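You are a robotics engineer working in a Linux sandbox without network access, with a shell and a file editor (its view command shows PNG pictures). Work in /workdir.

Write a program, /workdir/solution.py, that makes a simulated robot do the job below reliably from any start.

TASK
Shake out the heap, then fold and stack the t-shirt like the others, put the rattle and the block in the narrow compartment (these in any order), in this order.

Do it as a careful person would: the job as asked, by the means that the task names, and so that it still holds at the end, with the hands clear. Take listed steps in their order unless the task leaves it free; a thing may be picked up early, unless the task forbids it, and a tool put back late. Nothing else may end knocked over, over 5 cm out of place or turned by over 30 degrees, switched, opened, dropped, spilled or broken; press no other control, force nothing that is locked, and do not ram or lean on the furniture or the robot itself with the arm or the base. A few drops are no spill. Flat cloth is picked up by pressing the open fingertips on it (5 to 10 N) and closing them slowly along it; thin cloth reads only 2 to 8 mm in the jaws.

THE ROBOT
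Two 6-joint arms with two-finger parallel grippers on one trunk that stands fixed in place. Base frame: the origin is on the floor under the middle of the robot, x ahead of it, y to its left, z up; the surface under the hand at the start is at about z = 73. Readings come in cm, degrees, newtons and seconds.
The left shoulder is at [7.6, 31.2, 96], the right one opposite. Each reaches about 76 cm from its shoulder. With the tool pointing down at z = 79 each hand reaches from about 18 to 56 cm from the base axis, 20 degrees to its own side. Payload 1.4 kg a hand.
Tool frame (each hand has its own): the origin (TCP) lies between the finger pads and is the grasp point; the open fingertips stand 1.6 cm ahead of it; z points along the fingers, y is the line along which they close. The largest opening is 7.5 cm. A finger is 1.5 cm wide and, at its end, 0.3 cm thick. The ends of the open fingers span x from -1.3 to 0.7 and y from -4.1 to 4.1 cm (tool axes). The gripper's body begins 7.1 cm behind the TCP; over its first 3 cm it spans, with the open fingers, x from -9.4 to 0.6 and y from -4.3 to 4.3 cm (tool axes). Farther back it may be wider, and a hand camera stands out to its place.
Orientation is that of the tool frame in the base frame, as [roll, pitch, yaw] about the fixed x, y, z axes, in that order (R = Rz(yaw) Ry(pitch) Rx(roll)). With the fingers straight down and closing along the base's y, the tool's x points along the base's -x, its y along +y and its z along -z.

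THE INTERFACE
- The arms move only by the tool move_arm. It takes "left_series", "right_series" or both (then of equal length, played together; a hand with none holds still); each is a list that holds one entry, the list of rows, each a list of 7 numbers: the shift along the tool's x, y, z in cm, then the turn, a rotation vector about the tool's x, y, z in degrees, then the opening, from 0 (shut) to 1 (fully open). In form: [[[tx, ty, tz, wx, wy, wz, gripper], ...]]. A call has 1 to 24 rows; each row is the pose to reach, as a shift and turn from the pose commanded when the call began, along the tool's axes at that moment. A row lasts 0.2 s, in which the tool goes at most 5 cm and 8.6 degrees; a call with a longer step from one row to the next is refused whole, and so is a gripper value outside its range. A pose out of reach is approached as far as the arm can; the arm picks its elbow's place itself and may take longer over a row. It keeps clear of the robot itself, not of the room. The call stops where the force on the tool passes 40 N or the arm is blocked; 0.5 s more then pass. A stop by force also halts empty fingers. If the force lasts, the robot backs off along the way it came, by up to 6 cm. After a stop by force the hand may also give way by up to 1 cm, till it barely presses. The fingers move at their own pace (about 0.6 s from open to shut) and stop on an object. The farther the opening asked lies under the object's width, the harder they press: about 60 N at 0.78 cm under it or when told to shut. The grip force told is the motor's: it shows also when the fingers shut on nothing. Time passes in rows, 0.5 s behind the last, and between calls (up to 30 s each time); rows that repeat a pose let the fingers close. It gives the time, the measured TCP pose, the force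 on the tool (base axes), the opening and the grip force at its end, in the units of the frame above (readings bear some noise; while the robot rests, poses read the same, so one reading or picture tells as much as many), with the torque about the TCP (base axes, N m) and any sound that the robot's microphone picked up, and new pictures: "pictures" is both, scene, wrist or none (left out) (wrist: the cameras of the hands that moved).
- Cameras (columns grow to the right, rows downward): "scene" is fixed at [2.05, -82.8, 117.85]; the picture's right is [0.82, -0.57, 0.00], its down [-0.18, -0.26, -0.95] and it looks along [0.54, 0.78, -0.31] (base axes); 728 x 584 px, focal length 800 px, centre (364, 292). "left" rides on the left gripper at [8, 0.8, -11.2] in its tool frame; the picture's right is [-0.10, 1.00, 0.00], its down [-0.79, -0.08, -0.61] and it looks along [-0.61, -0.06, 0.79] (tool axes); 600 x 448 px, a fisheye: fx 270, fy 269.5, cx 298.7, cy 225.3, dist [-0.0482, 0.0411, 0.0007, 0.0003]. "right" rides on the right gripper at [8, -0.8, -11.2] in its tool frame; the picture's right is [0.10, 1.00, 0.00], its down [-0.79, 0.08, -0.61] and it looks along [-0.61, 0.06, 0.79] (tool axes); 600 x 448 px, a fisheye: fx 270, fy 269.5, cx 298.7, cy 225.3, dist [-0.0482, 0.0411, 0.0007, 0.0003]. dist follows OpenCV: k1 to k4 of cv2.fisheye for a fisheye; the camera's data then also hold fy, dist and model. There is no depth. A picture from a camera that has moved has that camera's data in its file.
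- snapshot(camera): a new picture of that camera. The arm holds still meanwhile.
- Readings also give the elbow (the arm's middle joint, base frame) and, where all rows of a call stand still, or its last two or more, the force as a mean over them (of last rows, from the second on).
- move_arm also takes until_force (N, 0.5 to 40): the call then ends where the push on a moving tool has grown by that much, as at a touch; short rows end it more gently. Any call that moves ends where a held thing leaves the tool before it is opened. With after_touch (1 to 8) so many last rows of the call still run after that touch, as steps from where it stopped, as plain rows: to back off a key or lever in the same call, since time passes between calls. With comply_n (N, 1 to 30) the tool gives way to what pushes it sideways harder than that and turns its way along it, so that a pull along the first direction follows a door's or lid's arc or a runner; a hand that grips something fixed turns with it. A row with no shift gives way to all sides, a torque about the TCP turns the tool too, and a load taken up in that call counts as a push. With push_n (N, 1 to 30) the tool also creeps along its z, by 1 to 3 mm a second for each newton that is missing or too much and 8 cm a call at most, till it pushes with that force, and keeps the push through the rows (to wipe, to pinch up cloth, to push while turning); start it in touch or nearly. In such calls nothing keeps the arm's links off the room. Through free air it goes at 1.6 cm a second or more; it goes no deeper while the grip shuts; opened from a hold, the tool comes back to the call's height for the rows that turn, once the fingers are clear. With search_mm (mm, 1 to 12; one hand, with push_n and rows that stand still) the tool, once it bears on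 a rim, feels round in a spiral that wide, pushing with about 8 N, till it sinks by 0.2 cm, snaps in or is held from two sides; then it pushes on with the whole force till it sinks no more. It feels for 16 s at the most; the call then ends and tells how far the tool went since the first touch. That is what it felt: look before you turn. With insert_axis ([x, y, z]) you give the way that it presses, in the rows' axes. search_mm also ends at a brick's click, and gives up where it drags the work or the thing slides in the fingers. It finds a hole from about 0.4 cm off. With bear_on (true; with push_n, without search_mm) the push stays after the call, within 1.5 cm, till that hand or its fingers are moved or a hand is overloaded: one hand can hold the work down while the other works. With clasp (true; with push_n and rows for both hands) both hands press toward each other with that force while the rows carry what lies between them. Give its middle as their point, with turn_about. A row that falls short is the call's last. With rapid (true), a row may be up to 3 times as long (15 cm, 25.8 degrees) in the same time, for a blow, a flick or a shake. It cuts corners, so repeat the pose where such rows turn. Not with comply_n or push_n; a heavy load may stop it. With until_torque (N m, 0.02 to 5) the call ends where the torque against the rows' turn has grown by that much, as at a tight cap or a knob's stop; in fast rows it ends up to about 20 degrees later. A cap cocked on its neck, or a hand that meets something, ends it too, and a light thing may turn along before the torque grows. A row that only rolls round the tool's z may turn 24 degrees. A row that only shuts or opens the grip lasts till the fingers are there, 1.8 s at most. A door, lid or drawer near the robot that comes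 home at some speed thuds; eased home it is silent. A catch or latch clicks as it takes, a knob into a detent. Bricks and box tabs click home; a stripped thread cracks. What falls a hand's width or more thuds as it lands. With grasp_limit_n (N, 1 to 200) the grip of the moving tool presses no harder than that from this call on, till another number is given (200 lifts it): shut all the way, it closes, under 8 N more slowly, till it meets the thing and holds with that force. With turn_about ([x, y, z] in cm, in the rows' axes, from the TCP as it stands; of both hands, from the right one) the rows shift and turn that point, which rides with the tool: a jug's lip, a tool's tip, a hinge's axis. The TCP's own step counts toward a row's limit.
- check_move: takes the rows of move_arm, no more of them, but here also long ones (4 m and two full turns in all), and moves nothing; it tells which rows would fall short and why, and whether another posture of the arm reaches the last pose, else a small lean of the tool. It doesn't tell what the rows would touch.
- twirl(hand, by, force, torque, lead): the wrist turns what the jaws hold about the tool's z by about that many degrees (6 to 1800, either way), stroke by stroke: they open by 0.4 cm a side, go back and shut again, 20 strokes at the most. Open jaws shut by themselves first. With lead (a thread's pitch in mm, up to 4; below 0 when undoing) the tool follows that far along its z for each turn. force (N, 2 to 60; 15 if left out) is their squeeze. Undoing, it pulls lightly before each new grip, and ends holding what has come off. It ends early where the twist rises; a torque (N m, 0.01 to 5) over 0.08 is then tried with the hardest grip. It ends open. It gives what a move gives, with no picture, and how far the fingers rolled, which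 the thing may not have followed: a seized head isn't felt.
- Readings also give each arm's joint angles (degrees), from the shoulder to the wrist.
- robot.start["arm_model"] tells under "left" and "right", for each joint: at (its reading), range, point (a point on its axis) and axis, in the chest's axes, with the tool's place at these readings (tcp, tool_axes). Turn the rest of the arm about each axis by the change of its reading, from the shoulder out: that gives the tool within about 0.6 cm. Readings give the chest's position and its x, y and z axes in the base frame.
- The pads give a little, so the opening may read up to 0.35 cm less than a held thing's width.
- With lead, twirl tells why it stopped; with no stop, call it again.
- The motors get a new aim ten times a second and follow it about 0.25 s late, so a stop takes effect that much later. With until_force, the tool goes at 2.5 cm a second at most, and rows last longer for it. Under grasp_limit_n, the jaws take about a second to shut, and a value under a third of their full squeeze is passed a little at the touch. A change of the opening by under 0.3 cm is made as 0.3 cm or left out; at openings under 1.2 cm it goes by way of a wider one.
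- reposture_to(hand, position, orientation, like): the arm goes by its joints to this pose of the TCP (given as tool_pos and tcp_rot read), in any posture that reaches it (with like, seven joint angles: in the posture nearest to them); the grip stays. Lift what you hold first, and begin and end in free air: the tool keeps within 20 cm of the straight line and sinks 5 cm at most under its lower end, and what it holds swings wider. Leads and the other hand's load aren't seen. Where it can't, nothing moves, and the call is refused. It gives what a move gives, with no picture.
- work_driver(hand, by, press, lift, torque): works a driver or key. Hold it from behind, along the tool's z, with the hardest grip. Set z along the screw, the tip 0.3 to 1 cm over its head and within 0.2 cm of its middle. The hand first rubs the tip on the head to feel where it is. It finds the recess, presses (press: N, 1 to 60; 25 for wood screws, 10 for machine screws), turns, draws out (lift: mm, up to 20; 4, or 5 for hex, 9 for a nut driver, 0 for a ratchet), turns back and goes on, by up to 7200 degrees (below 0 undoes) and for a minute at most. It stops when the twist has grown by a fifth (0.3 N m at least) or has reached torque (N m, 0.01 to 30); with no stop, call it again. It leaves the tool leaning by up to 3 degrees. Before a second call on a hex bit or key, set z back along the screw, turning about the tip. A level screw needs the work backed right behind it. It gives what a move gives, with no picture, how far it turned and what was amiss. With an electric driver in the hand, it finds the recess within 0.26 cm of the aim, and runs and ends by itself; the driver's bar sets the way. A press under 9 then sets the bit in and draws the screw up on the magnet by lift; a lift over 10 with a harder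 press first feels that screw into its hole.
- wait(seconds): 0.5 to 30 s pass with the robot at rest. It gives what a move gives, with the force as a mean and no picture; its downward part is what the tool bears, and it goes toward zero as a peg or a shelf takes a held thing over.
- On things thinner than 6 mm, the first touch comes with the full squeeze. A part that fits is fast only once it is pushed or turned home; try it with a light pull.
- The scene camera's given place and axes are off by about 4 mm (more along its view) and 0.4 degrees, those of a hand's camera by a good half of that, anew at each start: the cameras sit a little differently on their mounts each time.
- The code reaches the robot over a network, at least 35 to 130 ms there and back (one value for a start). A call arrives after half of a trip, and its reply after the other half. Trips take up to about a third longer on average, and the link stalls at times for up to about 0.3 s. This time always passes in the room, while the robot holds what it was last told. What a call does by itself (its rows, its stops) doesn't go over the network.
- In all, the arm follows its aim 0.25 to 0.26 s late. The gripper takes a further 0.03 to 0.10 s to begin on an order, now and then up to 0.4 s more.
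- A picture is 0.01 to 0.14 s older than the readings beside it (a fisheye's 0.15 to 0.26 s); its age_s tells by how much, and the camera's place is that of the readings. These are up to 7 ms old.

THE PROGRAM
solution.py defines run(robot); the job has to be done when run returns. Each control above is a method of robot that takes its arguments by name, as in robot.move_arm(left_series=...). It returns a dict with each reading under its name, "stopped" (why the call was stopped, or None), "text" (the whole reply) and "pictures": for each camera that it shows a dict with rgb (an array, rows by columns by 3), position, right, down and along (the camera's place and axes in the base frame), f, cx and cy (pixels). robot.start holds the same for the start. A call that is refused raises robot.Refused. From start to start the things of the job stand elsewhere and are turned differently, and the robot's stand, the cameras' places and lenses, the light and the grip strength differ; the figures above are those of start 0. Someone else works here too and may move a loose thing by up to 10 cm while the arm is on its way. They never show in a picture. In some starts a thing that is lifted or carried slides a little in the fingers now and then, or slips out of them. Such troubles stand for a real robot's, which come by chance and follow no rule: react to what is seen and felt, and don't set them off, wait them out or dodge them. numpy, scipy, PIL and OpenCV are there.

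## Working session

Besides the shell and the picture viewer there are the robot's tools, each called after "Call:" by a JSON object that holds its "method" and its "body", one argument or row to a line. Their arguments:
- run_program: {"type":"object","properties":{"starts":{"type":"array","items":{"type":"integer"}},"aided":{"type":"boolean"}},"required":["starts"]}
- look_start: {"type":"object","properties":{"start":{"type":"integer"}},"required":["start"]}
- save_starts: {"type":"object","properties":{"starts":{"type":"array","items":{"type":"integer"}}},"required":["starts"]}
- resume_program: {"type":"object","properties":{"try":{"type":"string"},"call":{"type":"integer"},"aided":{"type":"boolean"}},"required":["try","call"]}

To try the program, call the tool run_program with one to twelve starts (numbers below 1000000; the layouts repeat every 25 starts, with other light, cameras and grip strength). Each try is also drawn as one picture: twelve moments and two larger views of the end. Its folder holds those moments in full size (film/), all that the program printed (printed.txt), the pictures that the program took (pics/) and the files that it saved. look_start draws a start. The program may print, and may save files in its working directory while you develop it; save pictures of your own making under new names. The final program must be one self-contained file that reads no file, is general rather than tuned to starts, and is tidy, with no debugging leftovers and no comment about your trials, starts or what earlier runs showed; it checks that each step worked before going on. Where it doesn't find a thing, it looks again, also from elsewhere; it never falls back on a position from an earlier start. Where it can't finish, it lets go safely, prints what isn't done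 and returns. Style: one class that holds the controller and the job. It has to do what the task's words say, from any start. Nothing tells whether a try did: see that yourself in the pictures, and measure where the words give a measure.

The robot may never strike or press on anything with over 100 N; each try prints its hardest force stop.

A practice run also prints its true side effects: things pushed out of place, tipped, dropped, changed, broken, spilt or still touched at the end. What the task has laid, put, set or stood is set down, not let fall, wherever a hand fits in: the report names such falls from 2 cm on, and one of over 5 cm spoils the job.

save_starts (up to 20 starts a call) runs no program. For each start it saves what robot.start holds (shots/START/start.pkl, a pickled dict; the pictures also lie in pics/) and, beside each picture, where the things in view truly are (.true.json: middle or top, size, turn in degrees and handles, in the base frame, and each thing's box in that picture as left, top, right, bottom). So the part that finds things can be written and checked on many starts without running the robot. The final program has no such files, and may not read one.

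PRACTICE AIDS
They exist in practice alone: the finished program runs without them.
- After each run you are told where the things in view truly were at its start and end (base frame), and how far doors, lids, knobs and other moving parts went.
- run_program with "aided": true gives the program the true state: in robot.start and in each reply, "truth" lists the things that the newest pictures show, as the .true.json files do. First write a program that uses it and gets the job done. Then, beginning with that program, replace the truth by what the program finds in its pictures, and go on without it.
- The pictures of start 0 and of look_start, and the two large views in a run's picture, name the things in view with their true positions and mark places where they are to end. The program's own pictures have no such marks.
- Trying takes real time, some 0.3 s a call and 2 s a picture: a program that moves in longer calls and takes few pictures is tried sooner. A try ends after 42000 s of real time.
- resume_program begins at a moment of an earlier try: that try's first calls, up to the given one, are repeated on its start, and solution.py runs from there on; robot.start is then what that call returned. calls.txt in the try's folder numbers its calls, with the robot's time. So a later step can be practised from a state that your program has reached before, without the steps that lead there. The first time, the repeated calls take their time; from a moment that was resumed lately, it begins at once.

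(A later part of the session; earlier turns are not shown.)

```bash
cd /workdir/dev; cat s/p3.py
```

```text
    # ---- Planning ----

    @staticmethod
    def spare_reach(hand, points, closing=None, limit=74.0):
        """How much farther or nearer points could lie: for carrying, or for a pinch that closes along a direction."""
        out = at(points - ROOT[hand], 0)
        if closing is not None:
            limit = 52 + 15.5 * np.minimum(np.abs((unit(out) * left_of(closing)).sum(-1)) + 0.2, 1)
        return np.min([limit - length(out), length(out) - 19, outside(points, *BEAM_OUTLINE) - 7], 0)

    def plan_tray(self, bundle):
        """Where the tray has to stand for both hands to reach its pile, and how strained that is."""
        shifts = np.stack(combinations(np.arange(-24, 45, 1.5), np.arange(-24, 49, 1.5), [0]), 1)
        tray = self.tray[0] + shifts, toward(max(azimuth(self.tray[1]), min(azimuth(bundle[1]) - 45, -10)))
        rim = corners(*tray, TRAY_SIZE)
        margins = [self.spare_reach(hand, spot(tray, -6.2 * SIDE[hand], PILE_IN_TRAY + ahead), limit=limit)
                   for hand in HANDS for ahead, limit in ((11.5, 74.5), (-5, 72))]
        margins += [58 - length(spot(tray, TOY_IN_COMPARTMENT["rattle"], COMPARTMENT_IN_TRAY) - ROOT["right"]),
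                    outside(spot(tray, 0, PILE_IN_TRAY), *BEAM_OUTLINE) - 14,
                    5 - outside(rim, *self.table, TABLE_SIZE).max(0), self.from_wall(rim).min(0),
                    outside(rim, *bundle, PILE_SIZE).min(0) - 2.5,
                    outside(corners(*bundle, PILE_SIZE)[:, None], *tray, TRAY_SIZE).min(0) - 2.5]
        cost = strain(margins) + 0.01 * length(shifts)
        return cost.min(), (tray[0][cost.argmin()], tray[1])

    def plan_shirt(self):
        """Where to lay the shirt: the middle of its hem and the direction of its collar."""
        right, ahead, angle = combinations(np.arange(-36, 25, 1.5), np.arange(-8, 7, 1.0), range(110, 261, 5))
        along = toward(angle)
        shirt = spot(self.table, right, ahead, 0) - 19 * along, along
        edge = spot(shirt, *SHIRT.T[..., None])
        margins = [1.5 - outside(edge, *self.table, TABLE_SIZE).max(0), self.from_wall(edge).min(0) - 2.5,
                   self.from_wall(spot(shirt, 0, -4)) - 2,
                   -outside(spot(shirt, 0, 39), *self.table, TABLE_SIZE),
                   outside(edge, *BEAM_OUTLINE).min(0) - 3,
                   self.spare_reach("left", spot(shirt, 3, 6), limit=70),
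                   self.spare_reach("right", spot(shirt, 16, 30), limit=71),
                   (220 - angle + azimuth(spot(shirt, -6, 18) - ROOT["right"])) / 4]
        for hand in HANDS:
            side = SIDE[hand]
            cuff = 23 * side - 1.6
            margins += [self.spare_reach(hand, spot(shirt, cuff, -1), limit=78),
                        self.from_wall(spot(shirt, cuff, -1)),
                        self.spare_reach(hand, spot(shirt, cuff, 25), limit=70),
                        self.spare_reach(hand, spot(shirt, 6 * side, 3.3), limit=70.5)]
            margins += [self.spare_reach(hand, spot(shirt, 6 * side, y), along) for y in (18, 36)]
            margins += [np.max([self.spare_reach(either, spot(shirt, x * side, y), left_of(along)) for either in HANDS], 0)
                        for x, y in ((21, 27), (14, 4.5))]
        moving_tray = np.minimum(strain([outside(edge, *self.tray, TRAY_SIZE).min(0) - 4]), 1)
        cost = strain(margins) + moving_tray + 0.004 * np.abs(angle - 180)
        best = np.argsort(cost)[:60]
        cost = cost[best] + [self.plan_tray((shirt[0][i] + 9.5 * along[i], along[i]))[0] for i in best]
        return shirt[0][best[cost.argmin()]], along[best[cost.argmin()]]

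    def plan_aside(self, shirt):
        """The nearest place along the table at which the tray leaves the fingers room around the shirt."""
        tray = self.tray[0] - np.outer([0, *range(5, 26)], left_of(self.table[1])), self.tray[1]
        gap = outside(spot(shirt, *SHIRT.T[..., None]), *tray, TRAY_SIZE).min(0)
        enough = (gap > 8) | (gap[0] > 5) | (outside(tray[0], *self.table, TABLE_SIZE) > -14) | (gap == gap[-1])
        return tray[0][enough.argmax()], tray[1]

    # ---- The shirt ----

    def lower(self, goals):
        """Come down on the table from above, till the fingertips press with a few newtons."""
        rows = {}
        for hand, (tip, _) in goals.items():
            out = at(tip - ROOT[hand], 0)
            beyond = min(2.7, 0.047 * length(out)) * (UP + 0.6 * unit(out))
            tips = at(tip, TABLE_Z + 0.2) + np.r_[np.outer([4, 1.8, 0.9, 0.4, 0], UP), -np.outer([0.25, 0.7, 1], beyond)]
            readings = self.room(hand, tips, np.array([self.pose(hand)[1]] * len(tips)))[0]
            rows[hand] = [(ROOT[hand] + tip, rot) for tip, rot in map(forward, readings)]
        self.send(rows)
        for hand in goals:
            if self.reading[hand + "_force"][2] > 22:
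                self.send({hand: [rows[hand][-3]]})

    def pinch_poses(self, grips, opening, lean):
        """Poses for grips, and their cost. A grip is (point of the inner fingertip, way inward, closing azimuth, slack)."""
        outward = {hand: -grip[1] * opening * JAWS / 2 for hand, grip in grips.items()}
        rots, cost = self.choose({hand: self.level(at(point, TABLE_Z + 0.2), closing, slack, lean, outward[hand])
                                  for hand, (point, _, closing, slack) in grips.items()})
        return {hand: (grips[hand][0] + rot[:, 1] * (rot[:, 1] @ outward[hand]), rot) for hand, rot in rots.items()}, cost

    def pinch(self, grips, opening, lean, least=0.14):
        """Pinch cloth, and again farther in where the jaws hold less than they should. Returns the hands' poses."""
        goals, cost = self.pinch_poses(grips, opening, lean)
        if cost > NO_ROOM:
            raise RuntimeError("the shirt is out of reach")
        self.opening.update(dict.fromkeys(grips, opening))
        self.reach({hand: (at(tip, TABLE_Z + 7.5), rot) for hand, (tip, rot) in goals.items()})
        empty = list(grips)
        for again in range(3):
            if again:
                self.opening.update(dict.fromkeys(empty, opening))
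                goals.update({hand: (goals[hand][0] + 0.8 * grips[hand][1], goals[hand][1]) for hand in empty})
                self.trace([{hand: (at(goals[hand][0], TABLE_Z + 5), goals[hand][1]) for hand in empty}])
            self.lower({hand: goals[hand] for hand in empty})
            self.jaws(empty, 0.0)
            empty = [hand for hand in grips if self.width(hand) < least - 0.03 * again]
            if not empty:
                return {hand: (at(tip, TABLE_Z + 0.5), rot) for hand, (tip, rot) in goals.items()}
        raise RuntimeError("the cloth could not be pinched")

    def shake(self, hands, swing):
        self.send({hand: [(self.aim[hand][0] + k * swing, self.aim[hand][1]) for k in (1, -1, 1, -1, 0)]
                   for hand in hands}, rapid=True)

    def release(self, ways, opening):
        """Open the jaws and draw each hand out of the cloth, along its way as far as it can, and then up."""
        self.jaws(ways, opening)
        try:
            self.trace([{hand: (self.pose(hand)[0] + way + unit(way) * more + rise * UP, self.pose(hand)[1])
                         for hand, way in ways.items()} for more, rise in ((0, 0.8), (2, 3.5), (2, 10))], 3)
        except RuntimeError:
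            self.shift(ways, 10 * UP - sum(ways.values()) / len(ways))
        self.shake_off(ways)

    def shake_off(self, hands):
        """Make sure that no cloth clings to the raised fingers."""
        for _ in range(4):
            self.jaws(hands, 0.0)
            hands = [hand for hand in hands if self.width(hand) > 0.05]
            if not hands:
                return
            self.jaws(hands, 0.75)
            self.shake(hands, 6 * UP)
        raise RuntimeError("the cloth clings to a finger")

    def turn_over(self, held, targets, height, tilt):
        """Carry pinched cloth in an arc to its targets, or else back. Returns the direction in which it went."""
        way = unit(at(sum(targets[hand] - held[hand][0] for hand in held), 0))
        try:
            self.trace([{hand: (tip + (targets[hand] - tip) * (1 - np.cos(t)) / 2 + height * np.sin(t) * UP,
                                about(left_of(way) * tilt * t / np.pi) @ rot) for hand, (tip, rot) in held.items()}
                        for t in np.linspace(0, np.pi, 9)[1:]], 2.8)
        except RuntimeError:
            if max(length(self.measured(hand) - targets[hand]) for hand in held) > 3:
                self.trace([{hand: (tip + rise * UP, rot) for hand, (tip, rot) in held.items()} for rise in (4, 1)], 2.8)
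                raise
        return way

    def heap_grips(self):
        """Grips on the two tips that stick out farthest from the heap toward either hand."""
        cloth = self.see_cloth(ring(at(self.heap, 75), 16), 74)
        angles = np.arange(-60, 61, 2)
        ways = toward(azimuth(self.table[1]) + 108 + angles)
        way = ways[np.argmax(np.ptp(cloth @ ways.T, axis=0) - (angles / 35) ** 2)]
        left, right = farthest(cloth, way), farthest(cloth, -way)
        way = unit(left - right)
        cuff = cloth[length(cloth - left - 1.7 * left_of(way)) < 3].mean(0) - 0.5 * way
        inward = -toward(azimuth(way) + 22)
        return {"left": (cuff, inward, azimuth(inward), 90),
                "right": (right + 1.55 * way - 0.45 * left_of(way), 0 * way, azimuth(way) + 80, 45)}

    def pick_heap(self):
        """Take the heap by both sleeves, after passing the left one over if the left hand can't reach it."""
        for _ in range(3):
            grips = self.heap_grips()
            cuff, inward, _, _ = grips["left"]
            if length(cuff - ROOT["left"]) < 65:
                break
            tip, rot = self.pinch({"right": grips["left"]}, 0.45, 10)["right"]
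            pull = unit(unit(at(ROOT["left"] - cuff, 0)) - 0.5 * inward) * (length(cuff - ROOT["left"]) - 59)
            self.trace([{"right": (tip + pull * t + 1.2 * UP, rot)} for t in (0.2, 1)], 2.5)
            self.release({"right": 1.5 * unit(pull)}, 0.4)
            self.heap = self.heap + pull / 2
        held = self.pinch(grips, 0.55, 15, 0.17)
        self.heap = None
        return held

    def pick_sleeves(self, shirt):
        """Take a badly laid shirt by its outermost ends, to shake it out once more."""
        cloth, grips = self.see_shirt(shirt), {}
        for hand in HANDS:
            out = spot((0, shirt[1]), 0.97 * SIDE[hand], 0.26, 0)
            grips[hand] = cloth[length(cloth - farthest(cloth, out)) < 3.7].mean(0), -out, azimuth(out), 90
        return self.pinch(grips, 0.55, 15)

    def shake_out(self, held, shirt):
        """Hold the shirt up by its sleeves, shake it, and lay it down from the hem to the shoulders."""
        span, middle = held["left"][0] - held["right"][0], (held["left"][0] + held["right"][0]) / 2
        across = -left_of(shirt[1])
        swivel = wrap(azimuth(across) - azimuth(span))
        rots = {hand: tool(azimuth(rot[:, 1]) - 98 + swivel, 10) for hand, (_, rot) in held.items()}

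        def station(half, ahead, z, *more):
            tips = {hand: self.within_reach(hand, spot(shirt, half * SIDE[hand] - 1.6, ahead, z)) for hand in HANDS}
            best, _ = self.choose({hand: self.bent(hand, [tips[hand] + shift for shift in (0, *more)], rots[hand], across)
                                   for hand in HANDS})
            return {hand: (tips[hand], best[hand]) for hand in HANDS}

        rise = [{hand: (at(middle + (spot(shirt, 0, 21) - middle) * t, z)
                        + SIDE[hand] * max(half, length(span) / 2) * toward(azimuth(span) + swivel * t),
                        turn("z", swivel * t) @ held[hand][1]) for hand in HANDS}
                for t, z, half in ((0, 84, 0), (0.3, 97, 13.5), (0.7, 105, 16))]
        self.trace(rise + [station(max(19, length(span) / 2), 21, 109), station(23, 21, 109, 4 * shirt[1], -4 * shirt[1])])
        half = length(self.measured("left") - self.measured("right")) / 2
        self.shake(HANDS, 4 * shirt[1])
        self.trace([station(half, *place) for place in ((-3, 101), (1.5, 90.7), (15.5, 77), (24.5, 74))], 3.5)
        if min(map(self.width, HANDS)) < 0.05:
            raise RuntimeError("a sleeve slipped out of the fingers")
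        self.release({hand: 0.3 * SIDE[hand] * across for hand in HANDS}, 0.5)

    def see_shirt(self, shirt, z=73.5):
        return self.see_cloth(spot(shirt, *SHIRT.T), z)

    @staticmethod
    def align(cloth, shirt, body):
        """The shirt's frame, corrected by its hem and by the first cm of its sides."""
        for _ in range(2):
            x, y = within(shirt, cloth)
            hem = np.percentile(y[np.abs(x - np.median(x)) < 8], 0.7)
            levels = [level for level in range(3, body) if np.any(np.abs(y - hem - level) < 0.5)]
            middles = [np.percentile(x[np.abs(y - hem - level) < 0.5], [0, 100]).mean() for level in levels]
            slope = np.clip(np.polyfit(levels, middles, 1)[0], -0.12, 0.12)
            offset = np.median(middles - slope * np.array(levels))
            shirt = spot(shirt, offset, hem, 0), unit(shirt[1] - left_of(shirt[1]) * slope)
        return shirt

    def brush(self, shirt, strokes, deeper):
        """Hold the shirt down near its hem with the left hand, and sweep its flaps open with the right, just above it."""
        yaw, lean = combinations(range(-120, 121, 10), range(18, 47, 4))
        cost = 0.3 * np.abs(yaw) + np.abs(lean - 42)
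        points = {"left": spot(shirt, 3, 5.5, TABLE_Z + 0.2), "right": spot(shirt, *strokes[0].start, strokes[0].z)}
        rots, _ = self.choose({hand: ([point, point + 6 * UP], tool(azimuth(shirt[1]) + 100 * SIDE[hand] + yaw, lean), cost)
                               for hand, point in points.items()})
        self.opening = dict.fromkeys(HANDS, 0.0)
        self.reach({hand: (points[hand] + 6 * UP, rots[hand]) for hand in HANDS})
        self.lower({"left": (points["left"], rots["left"])})
        for stroke in strokes:
            stations = [{"right": (spot(shirt, *place, stroke.z - deeper + rise), rots["right"])}
                        for place, rises in ((stroke.start, (5, 0.8, 0)), (stroke.end, (0, 6))) for rise in rises]
            self.trace(stations[:2], 3.5)
            with suppress(RuntimeError):
                self.trace(stations[2:], 2.5)
        self.trace([{"right": (spot(shirt, *place, TABLE_Z + 8), rots["right"])} for place in (strokes[-1].end, (-8, 27))])
        self.shift(["left"], 9 * UP)

    def covers(self, cloth, shirt, places, slack=0.5):
        """Whether there is cloth at these places of the shirt's frame, as far as they lie on the table."""
        points = spot(shirt, *np.transpose(places))
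        return all(length(cloth - point).min() < slack for point in points[outside(points, *self.table, TABLE_SIZE) < -1])

    def smooth(self, shirt):
        """Stroke the laid shirt toward its collar and its sleeves till it lies open. Returns its frame."""
< truncated lines 247-441 >
...(1 - outside(stack, *BEAM_OUTLINE), 0) ** 2).sum(0)
                + 40 * np.maximum(1.2 - self.from_wall(corners(*moved, TRAY_SIZE)).min(0), 0))
        return moved[0][cost.argmin()], moved[1][cost.argmin()]

    @staticmethod
    def tray_shift(tray, other):
        """How far the tray's middle, or the pile in it, lies from where it does at another place."""
        return np.maximum(*(length(spot(tray, 0, ahead) - spot(other, 0, ahead)) for ahead in (0, PILE_IN_TRAY)))

    def tray_path(self, start, goal):
        shift, swivel = goal[0] - start[0], wrap(azimuth(goal[1]) - azimuth(start[1]))
        return [self.clear_of_beam((start[0] + shift * t, toward(azimuth(start[1]) + swivel * t)),
                                   length(shift) * t * (1 - t) * 1.5) for t in np.linspace(0, 1, 6)]

    def slide_tray(self, goal):
        """Slide the tray by a side of its rim."""
        shift, swivel = goal[0] - self.tray[0], wrap(azimuth(goal[1]) - azimuth(self.tray[1]))
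        path, options = self.tray_path(self.tray, goal), []
        for right, ahead in ((-12.1, 13.5), (12.1, 13.5), (-12.1, 4), (12.1, 4), (-12.1, -7), (12.1, -7)):
            tips = [spot(tray, right, ahead, 74.3) for tray in path]
            points, rots, cost = self.level(tips[0], azimuth(self.tray[1]) + 90, 0, 10)
            cost = cost + self.crowding("right", [tips[-1], tips[-1] + 7 * UP], turn("z", swivel) @ rots)
            rots, cost = self.choose({"right": (points, rots, cost)})
            lever = abs((tips[0] - self.tray[0]) @ left_of(unit(shift)))
            cost += lever + (ahead < 9) * (15 + 100 * self.stacked) + 10 * (right > 0)
            if self.heap is not None:
                cost += 30 * max(0, 17 - length(tips[0] - self.heap))
            options.append((cost, tips, rots["right"]))
        cost, tips, rot = min(options, key=lambda option: option[0])
        if cost > NO_ROOM:
            raise RuntimeError("the tray is out of reach")
        self.opening["right"] = 0.42
        self.reach({"right": (tips[0] + 9 * UP, rot)})
        self.trace([{"right": (tips[0] + 3 * UP, rot)}], 3)
        self.settle({"right": tips[0] + 3 * UP})
        self.shift(["right"], -3 * UP, step=1.5)
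        self.jaws(["right"], 0.0)
        if 0.3 < self.width("right") < 1.5:
            self.tray = None
            try:
                self.trace([{"right": (tip, turn("z", swivel * t) @ rot)} for tip, t in zip(tips[1:], np.arange(1, 6) / 5)], 2)
                self.settle({"right": at(tips[-1], self.measured("right")[2])})
            finally:
                self.tray = goal[0] + at(self.measured("right") - tips[-1], 0), goal[1]
        self.jaws(["right"], 0.33)
        self.shift(["right"], 9 * UP)

    def bring_tray(self, goal, tolerance):
        """Slide the tray till it is seen to stand at the goal. Returns the last view of it."""
        for slides in range(5):
            if slides:
                self.slide_tray(goal)
            view = self.find_tray()
            if max(length(self.tray[0] - goal[0]), 12 * length(self.tray[1] - goal[1])) < tolerance * (1 + slides / 5):
                return view
        raise RuntimeError("the tray did not get to its place")

    # ---- The toys ----

    def toy_grips(self, name, hand):
        """Fingertip points, rotations and costs of the ways in which a hand can take a toy."""
        middle, along = self.toys[name]
        sides, rolls = ((0, 180), (-20, 0, 20)) if name == "rattle" else ((0, 90, 180, 270), (0,))
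        side, off, lean, roll = combinations(sides, range(-40, 41, 10), range(-20, 65, 7), rolls)
        yaw = azimuth(along) + side + off
        rots = about(toward(yaw) * roll[:, None]) @ tool(yaw, lean)
        spans = rots[:, :, 1] * TOY_OPENING[name] * JAWS / 2
        tips = at(middle + 1.2 * rots[:, :, 2], np.maximum(middle[2] - 1.25, TABLE_Z + 0.15 + np.abs(spans[:, 2:])))
        cost = (0.5 * np.abs(lean - 10) + off ** 2 / 20 + np.abs(roll)
                + self.crowding(hand, [tips, hover(tips, rots), tips + 8 * UP], rots))
        fingers = middle + np.array([spans, -spans])
        cost += 60 * np.maximum(1.5 - np.abs(outside(fingers, *self.tray, TRAY_SIZE)).min(0), 0)
        for other in self.toys.keys() - {name}:
            cost += 60 * np.maximum(2 - outside(fingers, *self.toys[other], TOY_SIZE[other]).min(0), 0)
        return tips, rots, cost

    def easiest(self, names):
        return min(names, key=lambda name: min(self.toy_grips(name, hand)[2].min() for hand in HANDS))

    def plan_carry(self, name, hand, places):
        """The best way for a hand to take a toy to one of the places (point, azimuths or None, cost)."""
        tips, rots, cost = self.toy_grips(name, hand)
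        best, plans = np.argsort(cost)[:60], []
        for place, angles, extra in places:
            grip, angle, roll = combinations(best, range(0, 360, 20) if angles is None else angles,
                                             (-20, -10, 0, 10, 20) if name == "rattle" else (0,))
            held_along = azimuth(rots[grip][:, :, 1]) - 90
            turns = about(toward(angle) * roll[:, None]) @ turn("z", angle - held_along)
            down, there = place + turns @ (tips[grip] - self.toys[name][0])[..., None] @ [1], turns @ rots[grip]
            total = (cost[grip] + extra + np.abs(roll) + 100 * np.abs(there[:, 2, 1]) ** 2
                     + self.crowding(hand, [down, down + 10 * UP], there))
            i = total.argmin()
            plans.append((total[i], hand, (tips[grip[i]], rots[grip[i]]), (down[i], there[i]), (place, toward(angle[i]))))
        return min(plans, key=lambda plan: plan[0])

    def search_toys(self, names):
        """Look over the table, stretch by stretch and from other places, till these toys are found."""
        for right in (-13, 13, -40, 40):
            if not set(names) <= self.toys.keys():
                self.toys.update(self.see_toys(self.view_of(ring(spot(self.table, right, 0), 22)), None))
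        for sweep in (0, 1):
            if not set(names) <= self.toys.keys():
                self.note_toys(self.survey(sweep))

    def find_toy(self, name):
        """Look for a toy where it was last known to be, and then everywhere."""
        last = self.toys.pop(name, None)
        if last is not None:
            self.toys.update(self.see_toys(self.view_of(ring(last[0], 17)), None))
        self.search_toys([name])
        if name not in self.toys:
            raise RuntimeError(f"the {name} was not found")

    def carry_toy(self, name, places):
        """Pick a toy up and set it down at one of the places."""
        for _ in range(5):
            cost, hand, (tip, rot), _, _ = min((self.plan_carry(name, hand, places) for hand in HANDS), key=lambda plan: plan[0])
            if cost > NO_ROOM:
                raise RuntimeError(f"the {name} is out of reach")
            self.opening[hand] = 1.0
            self.reach({hand: (hover(tip, rot), rot)})
            seen = self.see_toys(self.look([hand])[0], None).get(name)
            if seen is None or length(seen[0] - self.toys[name][0]) > 3:
                self.find_toy(name)
                continue
            self.toys[name] = seen
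            cost, _, (tip, rot), (down, there), result = self.plan_carry(name, hand, places)
            if cost < NO_ROOM and self.take_toy(name, hand, tip, rot):
                break
            self.find_toy(name)
        else:
            raise RuntimeError(f"the {name} could not be picked up")
        self.travel({hand: (at(down, max(81, self.ground(down, 12) + 5)), there)}, 81.5)
        self.toys[name] = result
        self.set_down(hand, down, there)

    def set_down(self, hand, tip, rot):
        """Lower a held toy in small steps till it bears the hand, and let it go."""
        self.trace([{hand: (tip + 4.5 * UP, rot)}], 3)
        self.settle({hand: tip + 4.5 * UP})
        for drop in (2.7, 0.6, 0.6, 0.5, 0.4):
            self.shift([hand], -drop * UP, step=1.0)
            if self.measured(hand)[2] - self.pose(hand)[0][2] > 0.75:
                break
        self.jaws([hand], min(1.0, (self.width(hand) + 1.6) / JAWS))
        self.shift([hand], 2 * UP - 2 * rot[:, 2], 12 * UP - 2 * rot[:, 2], step=3)

    def take_toy(self, name, hand, tip, rot):
        """Grip a toy and lift it. Returns whether it is held."""
        self.opening[hand] = TOY_OPENING[name]
        near = (tip + hover(tip, rot)) / 2
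        self.trace([{hand: (hover(tip, rot), rot)}, {hand: (near, rot)}])
        self.settle({hand: near})
        self.shift([hand], tip - near, step=1.0)
        if self.measured(hand)[2] < tip[2] + 2:
            self.jaws([hand], 0.0)
        held = self.opening[hand] == 0 and 0.7 < self.width(hand) < 4.4
        if not held:
            self.jaws([hand], TOY_OPENING[name])
        self.shift([hand], 8 * UP, step=2)
        return held and self.width(hand) > 0.7

    def free_places(self, name, taken, wanted):
        """Places for a toy on the bare table, away from its edges and the taken rectangles, and near a point."""
        right, ahead = combinations(range(-52, 53, 2), range(-19, 18, 2))
        points = spot(self.table, right, ahead, MIDDLE_Z[name])
        taken = taken + [(*toy, TOY_SIZE[other]) for other, toy in self.toys.items() if other != name]
        gap = np.min([outside(points, *area) for area in taken + [(*self.tray, TRAY_SIZE), BEAM_OUTLINE]], 0)
        brink = np.minimum(TABLE_SIZE[1] / 2 - np.abs(right), TABLE_SIZE[0] / 2 + ahead)
        places = []
        for hand in HANDS:
            cost = (15 * np.maximum(TOY_SIZE[name][0] / 2 + 5 - gap, 0) + 0.3 * length(points - wanted)
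                    + 3 * np.maximum(np.abs(length(points - ROOT[hand]) - 38) - 12, 0) + 0.4 * np.maximum(16 - brink, 0) ** 2)
            places += [(points[i], None, cost[i]) for i in np.argsort(cost)[:12:4]]
        return places

    def make_room(self, shirt):
        """Set aside the toys that lie where the shirt or the tray will be, and the tray if it is in the way."""
        aside, near = self.plan_aside(shirt), self.plan_tray((spot(shirt, 0, 9.5), shirt[1]))[1]
        taken = [(spot(shirt, 0, 10), shirt[1], (20, 32)), (spot(shirt, 0, 28), shirt[1], (22, 48)),
                 (self.heap, self.table[1], (22, 24))]
        taken += [(*tray, TRAY_SIZE) for tray in self.tray_path(aside, near)]
        self.search_toys(TOYS)
        names = [name for name, toy in self.toys.items()
                 if min(outside(corners(*toy, TOY_SIZE[name]), *area).min() for area in taken) < 3]
        while names:
            name = self.easiest(names)
            self.carry_toy(name, self.free_places(name, taken, self.toys[name][0]))
            names.remove(name)
        if length(aside[0] - self.tray[0]) > 3:
            self.bring_tray(aside, 2)

    def packed(self, name):
        compartment = spot(self.tray, 0, COMPARTMENT_IN_TRAY), self.tray[1], (7.7, 23.4)
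        ends = TOY_SIZE[name][:2] - 3.5
        return name in self.toys and outside(corners(*self.toys[name], ends), *compartment).max() < -0.5

    def pack_toy(self, name):
        """Put a toy into the compartment, by way of the table between the arms if no hand reaches both."""
        for _ in range(2):
            angles = azimuth(self.tray[1]) + np.array([90, -90] if name == "rattle" else [-30, -15, 0, 15, 30, 165, 180, 195])
            places = [(spot(self.tray, TOY_IN_COMPARTMENT[name], COMPARTMENT_IN_TRAY, MIDDLE_Z[name] + 0.6), angles, 0)]
            if min(self.plan_carry(name, hand, places)[0] for hand in HANDS) < 130:
                break
            self.carry_toy(name, self.free_places(name, [], ROOT["right"] + 38 * toward(40)))
        self.carry_toy(name, places)
        self.toys.update(self.see_toys(self.find_tray(), None))

    def pack_toys(self):
        self.search_toys(TOYS)
        for _ in TOYS:
            loose = [name for name in self.toys if not self.packed(name)]
            if loose:
                self.pack_toy(self.easiest(loose))
        for name in TOYS:
            if not self.packed(name):
                raise RuntimeError(f"the {name} is not in the compartment")

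    # ---- The job ----

    def let_go(self):
        """Set down whatever the hands hold, open them and raise them."""
        holding = {hand: self.pose(hand) for hand in HANDS if self.opening[hand] == 0 and self.width(hand) > 0.04}
        if holding:
            with suppress(*self.troubles):
                self.trace([{hand: (at(tip, min(tip[2], self.ground(tip, 2) + 1.5)), rot)
                             for hand, (tip, rot) in holding.items()}], 2.5)
        for hand in holding:
            with suppress(*self.troubles):
                self.jaws([hand], min(1.0, (self.width(hand) + 2.5) / JAWS))
        for hand in HANDS:
            with suppress(*self.troubles):
                self.shift([hand], max(0, 82 - self.pose(hand)[0][2]) * UP, step=2.5)
            with suppress(*self.troubles):
                self.ease(hand)
        with suppress(*self.troubles):
            self.shift(HANDS, 7 * UP)

    def attempt(self, step, *arguments, tries=4):
        """Do a step; where it fails, let go and begin it anew."""
        for left in reversed(range(tries)):
            try:
                return step(*arguments)
            except self.troubles as trouble:
                print(f"{step.__name__}: {trouble}")
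                self.let_go()
                if not left:
                    raise

    def stack_shirt(self):
        shirt = self.plan_shirt()
        self.attempt(self.make_room, shirt)
        bundle = self.attempt(self.fold, self.attempt(self.spread, shirt, tries=3), tries=3)
        pile = self.see_pile(self.attempt(self.bring_tray, self.plan_tray(bundle)[1], 2))
        self.attempt(self.stack, bundle, pile, tries=3)
        self.attempt(self.square_up, pile, tries=2)

    def fill_compartment(self):
        self.attempt(self.find_tray, tries=2)
        self.attempt(self.pack_toys, tries=6)

    def return_tray(self):
        goal = self.clear_of_beam(self.home, 3.5, range(-24, 25, 4))
        self.attempt(self.bring_tray, goal, min(1.3, 4 - self.tray_shift(goal, self.home)), tries=2)

    def work(self):
        """Do the job part by part, and tell what is left undone."""
        try:
            self.attempt(self.take_stock, tries=2)
        except self.troubles as trouble:
            print(f"Not done: the whole job ({trouble}).")
            return
        for part, what in ((self.stack_shirt, "folding and stacking the shirt neatly"),
                           (self.fill_compartment, "putting the toys in the compartment"),
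                           (self.return_tray, "putting the tray back")):
            try:
                part()
            except self.troubles as trouble:
                print(f"Not done: {what} ({trouble}).")
                self.let_go()


def run(robot):
    GiftPacker(robot).work()
```

```bash
cd /workdir/dev; sed -n 245,445p s/p3.py
```

```text
    def smooth(self, shirt):
        """Stroke the laid shirt toward its collar and its sleeves till it lies open. Returns its frame."""
        cloth, strokes = self.see_shirt(shirt), STROKES[:2]
        if not self.covers(cloth, shirt, [(8, 8), (-8, 8), (8, 18), (-8, 18)]):
            raise RuntimeError("the shirt did not fall open")
        shirt = self.align(cloth, shirt, 15)
        for deeper, slack in ((0, 0.5), (0.15, 2), (0.25, 3.5)):
            self.brush(shirt, strokes, deeper)
            cloth = self.see_shirt(shirt)
            shirt = self.align(cloth, shirt, 19)
            if not self.covers(cloth, shirt, [(11, 3), (-11, 3), (11, 16), (-11, 16)]):
                break
            strokes = [stroke for stroke in STROKES if not self.covers(cloth, shirt, stroke.opens, slack)]
            if not strokes:
                return shirt
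        raise RuntimeError("the shirt does not lie open")

    def spread(self, shirt):
        """Shake the shirt out and lay it flat. Returns its frame."""
        self.shake_out(self.pick_sleeves(shirt) if self.heap is None else self.pick_heap(), shirt)
        return self.smooth(shirt)

    def fold_edge(self, point, inward, target, opening, height):
        """Fold an edge of the shirt over, with the hand that gets at it best."""
        grip = point, inward, azimuth(inward), 30
        hand = min(HANDS, key=lambda hand: self.pinch_poses({hand: grip}, opening, 10)[1] + abs(length(target - ROOT[hand]) - 40))
        way = self.turn_over(self.pinch({hand: grip}, opening, 10), {hand: target}, height, 48)
        self.release({hand: way * (1 + height / 6)}, 0.3)

    @staticmethod
    def face_collar(cloth, shirt):
        """The shirt's frame, turned toward the notch of its collar if the outline shows that."""
        x, y = within(shirt, cloth)
        places, span = np.arange(-4, 4.1, 0.25), np.arange(-6, 6.1, 0.25)
        top = np.array([[np.max(y[np.abs(x - place - step) < 0.2], initial=0) for step in span] for place in places])
        misfit = np.polyfit(span, (top - np.interp(np.abs(span), *COLLAR_OUTLINE.T)).T, 1, full=True)[1] / len(span)
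        offset = places[misfit.argmin()] if misfit.min() < 0.08 else 0
        return shirt[0], unit(36 * shirt[1] - offset * left_of(shirt[1]))

    def fold_sleeve(self, shirt, cloth, side):
        """Carry a sleeve across the chest, which folds that side of the shirt in."""
        out = spot((0, shirt[1]), 0.97 * side, -0.26, 0)
        chest = (np.abs(within(shirt, cloth)[1] - 27) < 2) & (outside(cloth, *self.table, TABLE_SIZE) < -1.5)
        point = farthest(cloth[chest], out, 2) - 2.6 * out
        x, y = within(shirt, point)
        crease, slant, z = (9.05, 1.5, 75.8) if side > 0 else (-8.85, 2.3, 75.2)
        self.fold_edge(point, -out, spot(shirt, 2 * crease - x, y + slant, z), 0.5, 0.7 * (abs(x) - 8))

    def fold_hem(self, strip, cloth, side):
        """Fold in a corner of the hem that has not come over with the sleeve."""
        x, y = within(strip, cloth)
        level, out = max(4.5, y[(y < 13) & (side * x > 8.3)].mean()), -side * left_of(strip[1])
        point = farthest(cloth[np.abs(y - level) < 0.7], out) - 3.2 * out
        travel = np.interp(np.max(side * x[y < 13]), [10.5, 11.7, 13.5], [4.4, 6, 6.8])
        self.fold_edge(point, -out, at(point - travel * out, 74.6), 0.7, 3.5)

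    def fold_sides(self, shirt):
        """Fold in the sleeves, then the sides near the hem, till a straight strip is left. Returns its points."""
        for step in range(8):
            cloth = self.see_shirt(shirt, 73.8)
            x, y = within(shirt, cloth)
            if np.ptp(y) < 31 or abs(y.min()) > 6:
                raise RuntimeError("the shirt is crumpled")
            chest = x[np.abs(y - 26) < 3]
            sleeves = [side for side in (-1, 1) if np.max(side * chest) > 14]
            widths = {side: np.percentile(side * (x[y < y.min() + 13] - chest.mean()), 99.7) for side in (1, -1)}
            wider, slack = max(widths, key=widths.get), 0.5 * max(0, step - 4)
            if sleeves:
                self.fold_sleeve(self.face_collar(cloth, shirt), cloth, sleeves[0])
            elif widths[wider] - slack > (9.8 if sum(widths.values()) > 19.2 else 11):
                self.fold_hem((spot(shirt, chest.mean(), y.min()), shirt[1]), cloth, wider)
            else:
                return cloth
        raise RuntimeError("the shirt's sides stick out")

    @staticmethod
    def axis(cloth, along):
        """The frame at the rear end of an oblong of cloth, and its length."""
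        for _ in range(2):
            y = cloth @ along
            rear, front = cloth[y < y.min() + 7.5].mean(0), cloth[y > y.max() - 7.5].mean(0)
            along = unit(front - rear)
        y = (cloth - rear) @ along
        return (rear + along * y.min(), along), np.ptp(y)

    def pinch_end(self, cloth, frame, inset, opening):
        """Pinch both corners at the rear end of an oblong; its left corner goes to the hand on that side."""
        x, y = within(frame, cloth)
        sides = np.percentile(x[np.abs(y - 4.5) < 0.5], [0, 100]) + [2.5, -2.5]
        points = [spot(frame, side, y[np.abs(x - side) < 0.5].min() + inset) for side in sides]
        points.sort(key=lambda point: -point[1])
        grips = {hand: (point, frame[1], azimuth(frame[1]), 30) for hand, point in zip(HANDS, points)}
        return self.pinch(grips, opening, 33, 0.19)

    def fold(self, shirt):
        """Fold the sides in and lay the shoulders over onto the hem, so that the collar shows. Returns the bundle's frame."""
        cloth = self.fold_sides(shirt)
        top, size = self.axis(cloth, -shirt[1])
        held = self.pinch_end(cloth, top, 3.8, 0.65)
        targets = {hand: spot(top, 1.03 * within(top, tip)[0], size - 3.2, 76.2) for hand, (tip, _) in held.items()}
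        way = self.turn_over(held, targets, 11, 0)
        self.release(dict.fromkeys(HANDS, 3.3 * way + 0.3 * UP), 0.4)
        return spot(top, 0, size - PILE_SIZE[0] / 2), top[1]

    def see_bundle(self, bundle, z):
        return self.see_cloth(at(corners(*bundle, PILE_SIZE + 6), z), z)

    def stack(self, bundle, pile):
        """Lift the bundle by the corners of its fold and lay it on the pile, collar first."""
        cloth = self.see_bundle(bundle, 74.5)
        fold, size = self.axis(cloth, bundle[1])
        if abs(size - PILE_SIZE[0]) > 6 or outside(cloth, *self.tray, TRAY_SIZE).min() < -2:
            raise RuntimeError("no folded shirt lies beside the tray")
        held = self.pinch_end(cloth, fold, 4.4, 0.9)
        size = max(size, 19.3)
        hang, across = size - 4.6, left_of(pile[1])
        sides = {hand: within(fold, self.measured(hand))[0] for hand in HANDS}
        swivel = wrap(azimuth(pile[1]) - azimuth(fold[1]))
        lift = [{hand: (tip + fold[1] * hang * ahead + rise * UP, rot) for hand, (tip, rot) in held.items()}
                for ahead, rise in ((0.07, 0.42 * hang), (0.34, 0.82 * hang), (0.8, hang), (0.5, hang + 9.5))]
        lay = [{hand: self.within_reach(hand, spot(pile, sides[hand] - 0.2, size / 2 - 0.25 - hang * np.cos(t) + np.sin(t) ** 2,
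                                                   79 + 0.93 * hang * np.sin(t))) for hand in HANDS}
               for t in np.radians([85, 70, 50, 30, 15, 0])]
        rots, _ = self.choose({hand: self.bent(hand, [lay[-1][hand], lay[-3][hand]], turn("z", swivel) @ held[hand][1], across)
                               for hand in HANDS})
        start, end = spot(fold, 0, 1.2 + 0.5 * hang), spot(pile, 0, size / 2 + 2)
        carry = [{hand: (spot((start + (end - start) * t, toward(azimuth(fold[1]) + swivel * t)), sides[hand], 0, 83.6 + hang - t),
                         about(t * rotation_vector(rots[hand] @ rot.T)) @ rot) for hand, (_, rot) in held.items()}
                 for t in (0.33, 0.67, 1)]
        self.trace(lift + carry, 3)
        self.trace([{hand: (tips[hand], rots[hand]) for hand in HANDS} for tips in lay], 2.5)
        self.settle(lay[-1])
        self.release({hand: 0.6 * SIDE[hand] * across - 1.8 * pile[1] for hand in HANDS}, 0.45)
        self.stacked = True

    @staticmethod
    def pushes(cloth, edge, slack):
        """Start and end points for pushing in what sticks out ahead of an edge of the pile, given as a flat frame."""
        x, y = within(edge, cloth)
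        beyond = {place: np.max(y[np.abs(x - place) < 2.6], initial=0) for place in (-7, -2.3, 2.3, 7)}
        return [spot(edge, place, [out + 2, 0.3], PILE_Z - 0.6) for place, out in beyond.items() if out > 0.8 and y.max() > slack]

    def tuck(self, pushes):
        """Push an edge of the shirt in with the shut fingers of the hand that gets at it best."""
        yaw, lean = combinations(range(0, 360, 15), range(1, 46, 4))
        points = [*pushes[0], *pushes[-1], pushes[-1][0] + 7 * UP, pushes[0][0] + 7 * UP]
        choices = [self.choose({hand: (points, tool(yaw, lean), np.abs(lean - 13) + abs(length(points[0] - ROOT[hand]) - 40))})
                   for hand in HANDS]
        rots, cost = min(choices, key=lambda choice: choice[1])
        if cost < 200:
            [(hand, rot)] = rots.items()
            self.opening[hand] = 0.0
            self.reach({hand: (points[-1], rot)})
            way = [start + (end - start) * t + rise * UP for start, end in pushes
                   for t, rise in ((0, 3), (0, 0.6), (0, 0), (0.8, 0), (1, 0), (0.4, 0.3), (0.2, 3))]
            self.trace([{hand: (tip, rot)} for tip in way + [way[-1] + 4 * UP]], 1.5)

    def square_up(self, pile):
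        """Push in the edges of the stacked shirt that stick out over those of the pile."""
        offset = pile[0] - self.tray[0]
        for again in range(4):
            view = self.find_tray()
            pile = self.tray[0] + offset, pile[1]
            near = outside(GRID, *pile, PILE_SIZE) < 8
            cloth = GRID[morph(self.from_above(view, PILE_Z + 1.2, view.cloth)[0] & near, cv2.MORPH_OPEN, 1)]
            if len(cloth) < 100 * CELLS_PER_CM ** 2:
                raise RuntimeError("the shirt is not on the pile")
            edges = [(pile[0] + out * half, out)
                     for out, half in zip(toward(azimuth(pile[1]) + np.array([-90, 90, 0, 180])), PILE_SIZE[[1, 1, 0, 0]] / 2)]
            todo = [self.pushes(cloth, edge, 1.2 + 0.2 * again) for edge in edges]
            if again == 3 or not any(todo):
                break
            for pushes in filter(None, todo):
                with suppress(*self.troubles):
                    self.attempt(self.tuck, pushes, tries=1)
        if max(abs(within(edge, cloth)[1].max()) for edge in edges) > 2.5:
            raise RuntimeError("the shirt's edges are off those of the pile")

    # ---- The tray ----

    def find_tray(self):
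        """Look at the tray afresh. Returns the view of it."""
        view = self.view_of(at(corners(*self.tray, TRAY_SIZE + 6), RIM_Z), ["right"])
        tray = self.see_tray([view]) or self.see_tray(self.survey())
        if tray is None:
            raise RuntimeError("the tray is not in view")
        self.tray = tray[0], tray[1] * np.sign(tray[1] @ self.tray[1])
        return view

    def clear_of_beam(self, tray, leeway, swivels=(0,)):
        """A place within leeway of the given one at which the stack stays best clear of the robot's beam."""
        radius, angle, swivel = combinations(np.linspace(0, leeway, 8), range(0, 360, 15), swivels)
        moved = tray[0] + radius[:, None] * toward(angle), toward(azimuth(tray[1]) + swivel)
        stack = perimeter(corners(spot(moved, 0, PILE_IN_TRAY), moved[1], PILE_SIZE), 40)
        shift = self.tray_shift(moved, tray)
        cost = (shift + shift ** 2 / (leeway + 1) + 1e4 * (shift > leeway + 0.01) + 0.15 * np.abs(swivel)
                + 3 * (np.maximum(1 - outside(stack, *BEAM_OUTLINE), 0) ** 2).sum(0)
                + 40 * np.maximum(1.2 - self.from_wall(corners(*moved, TRAY_SIZE)).min(0), 0))
        return moved[0][cost.argmin()], moved[1][cost.argmin()]

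    @staticmethod
```

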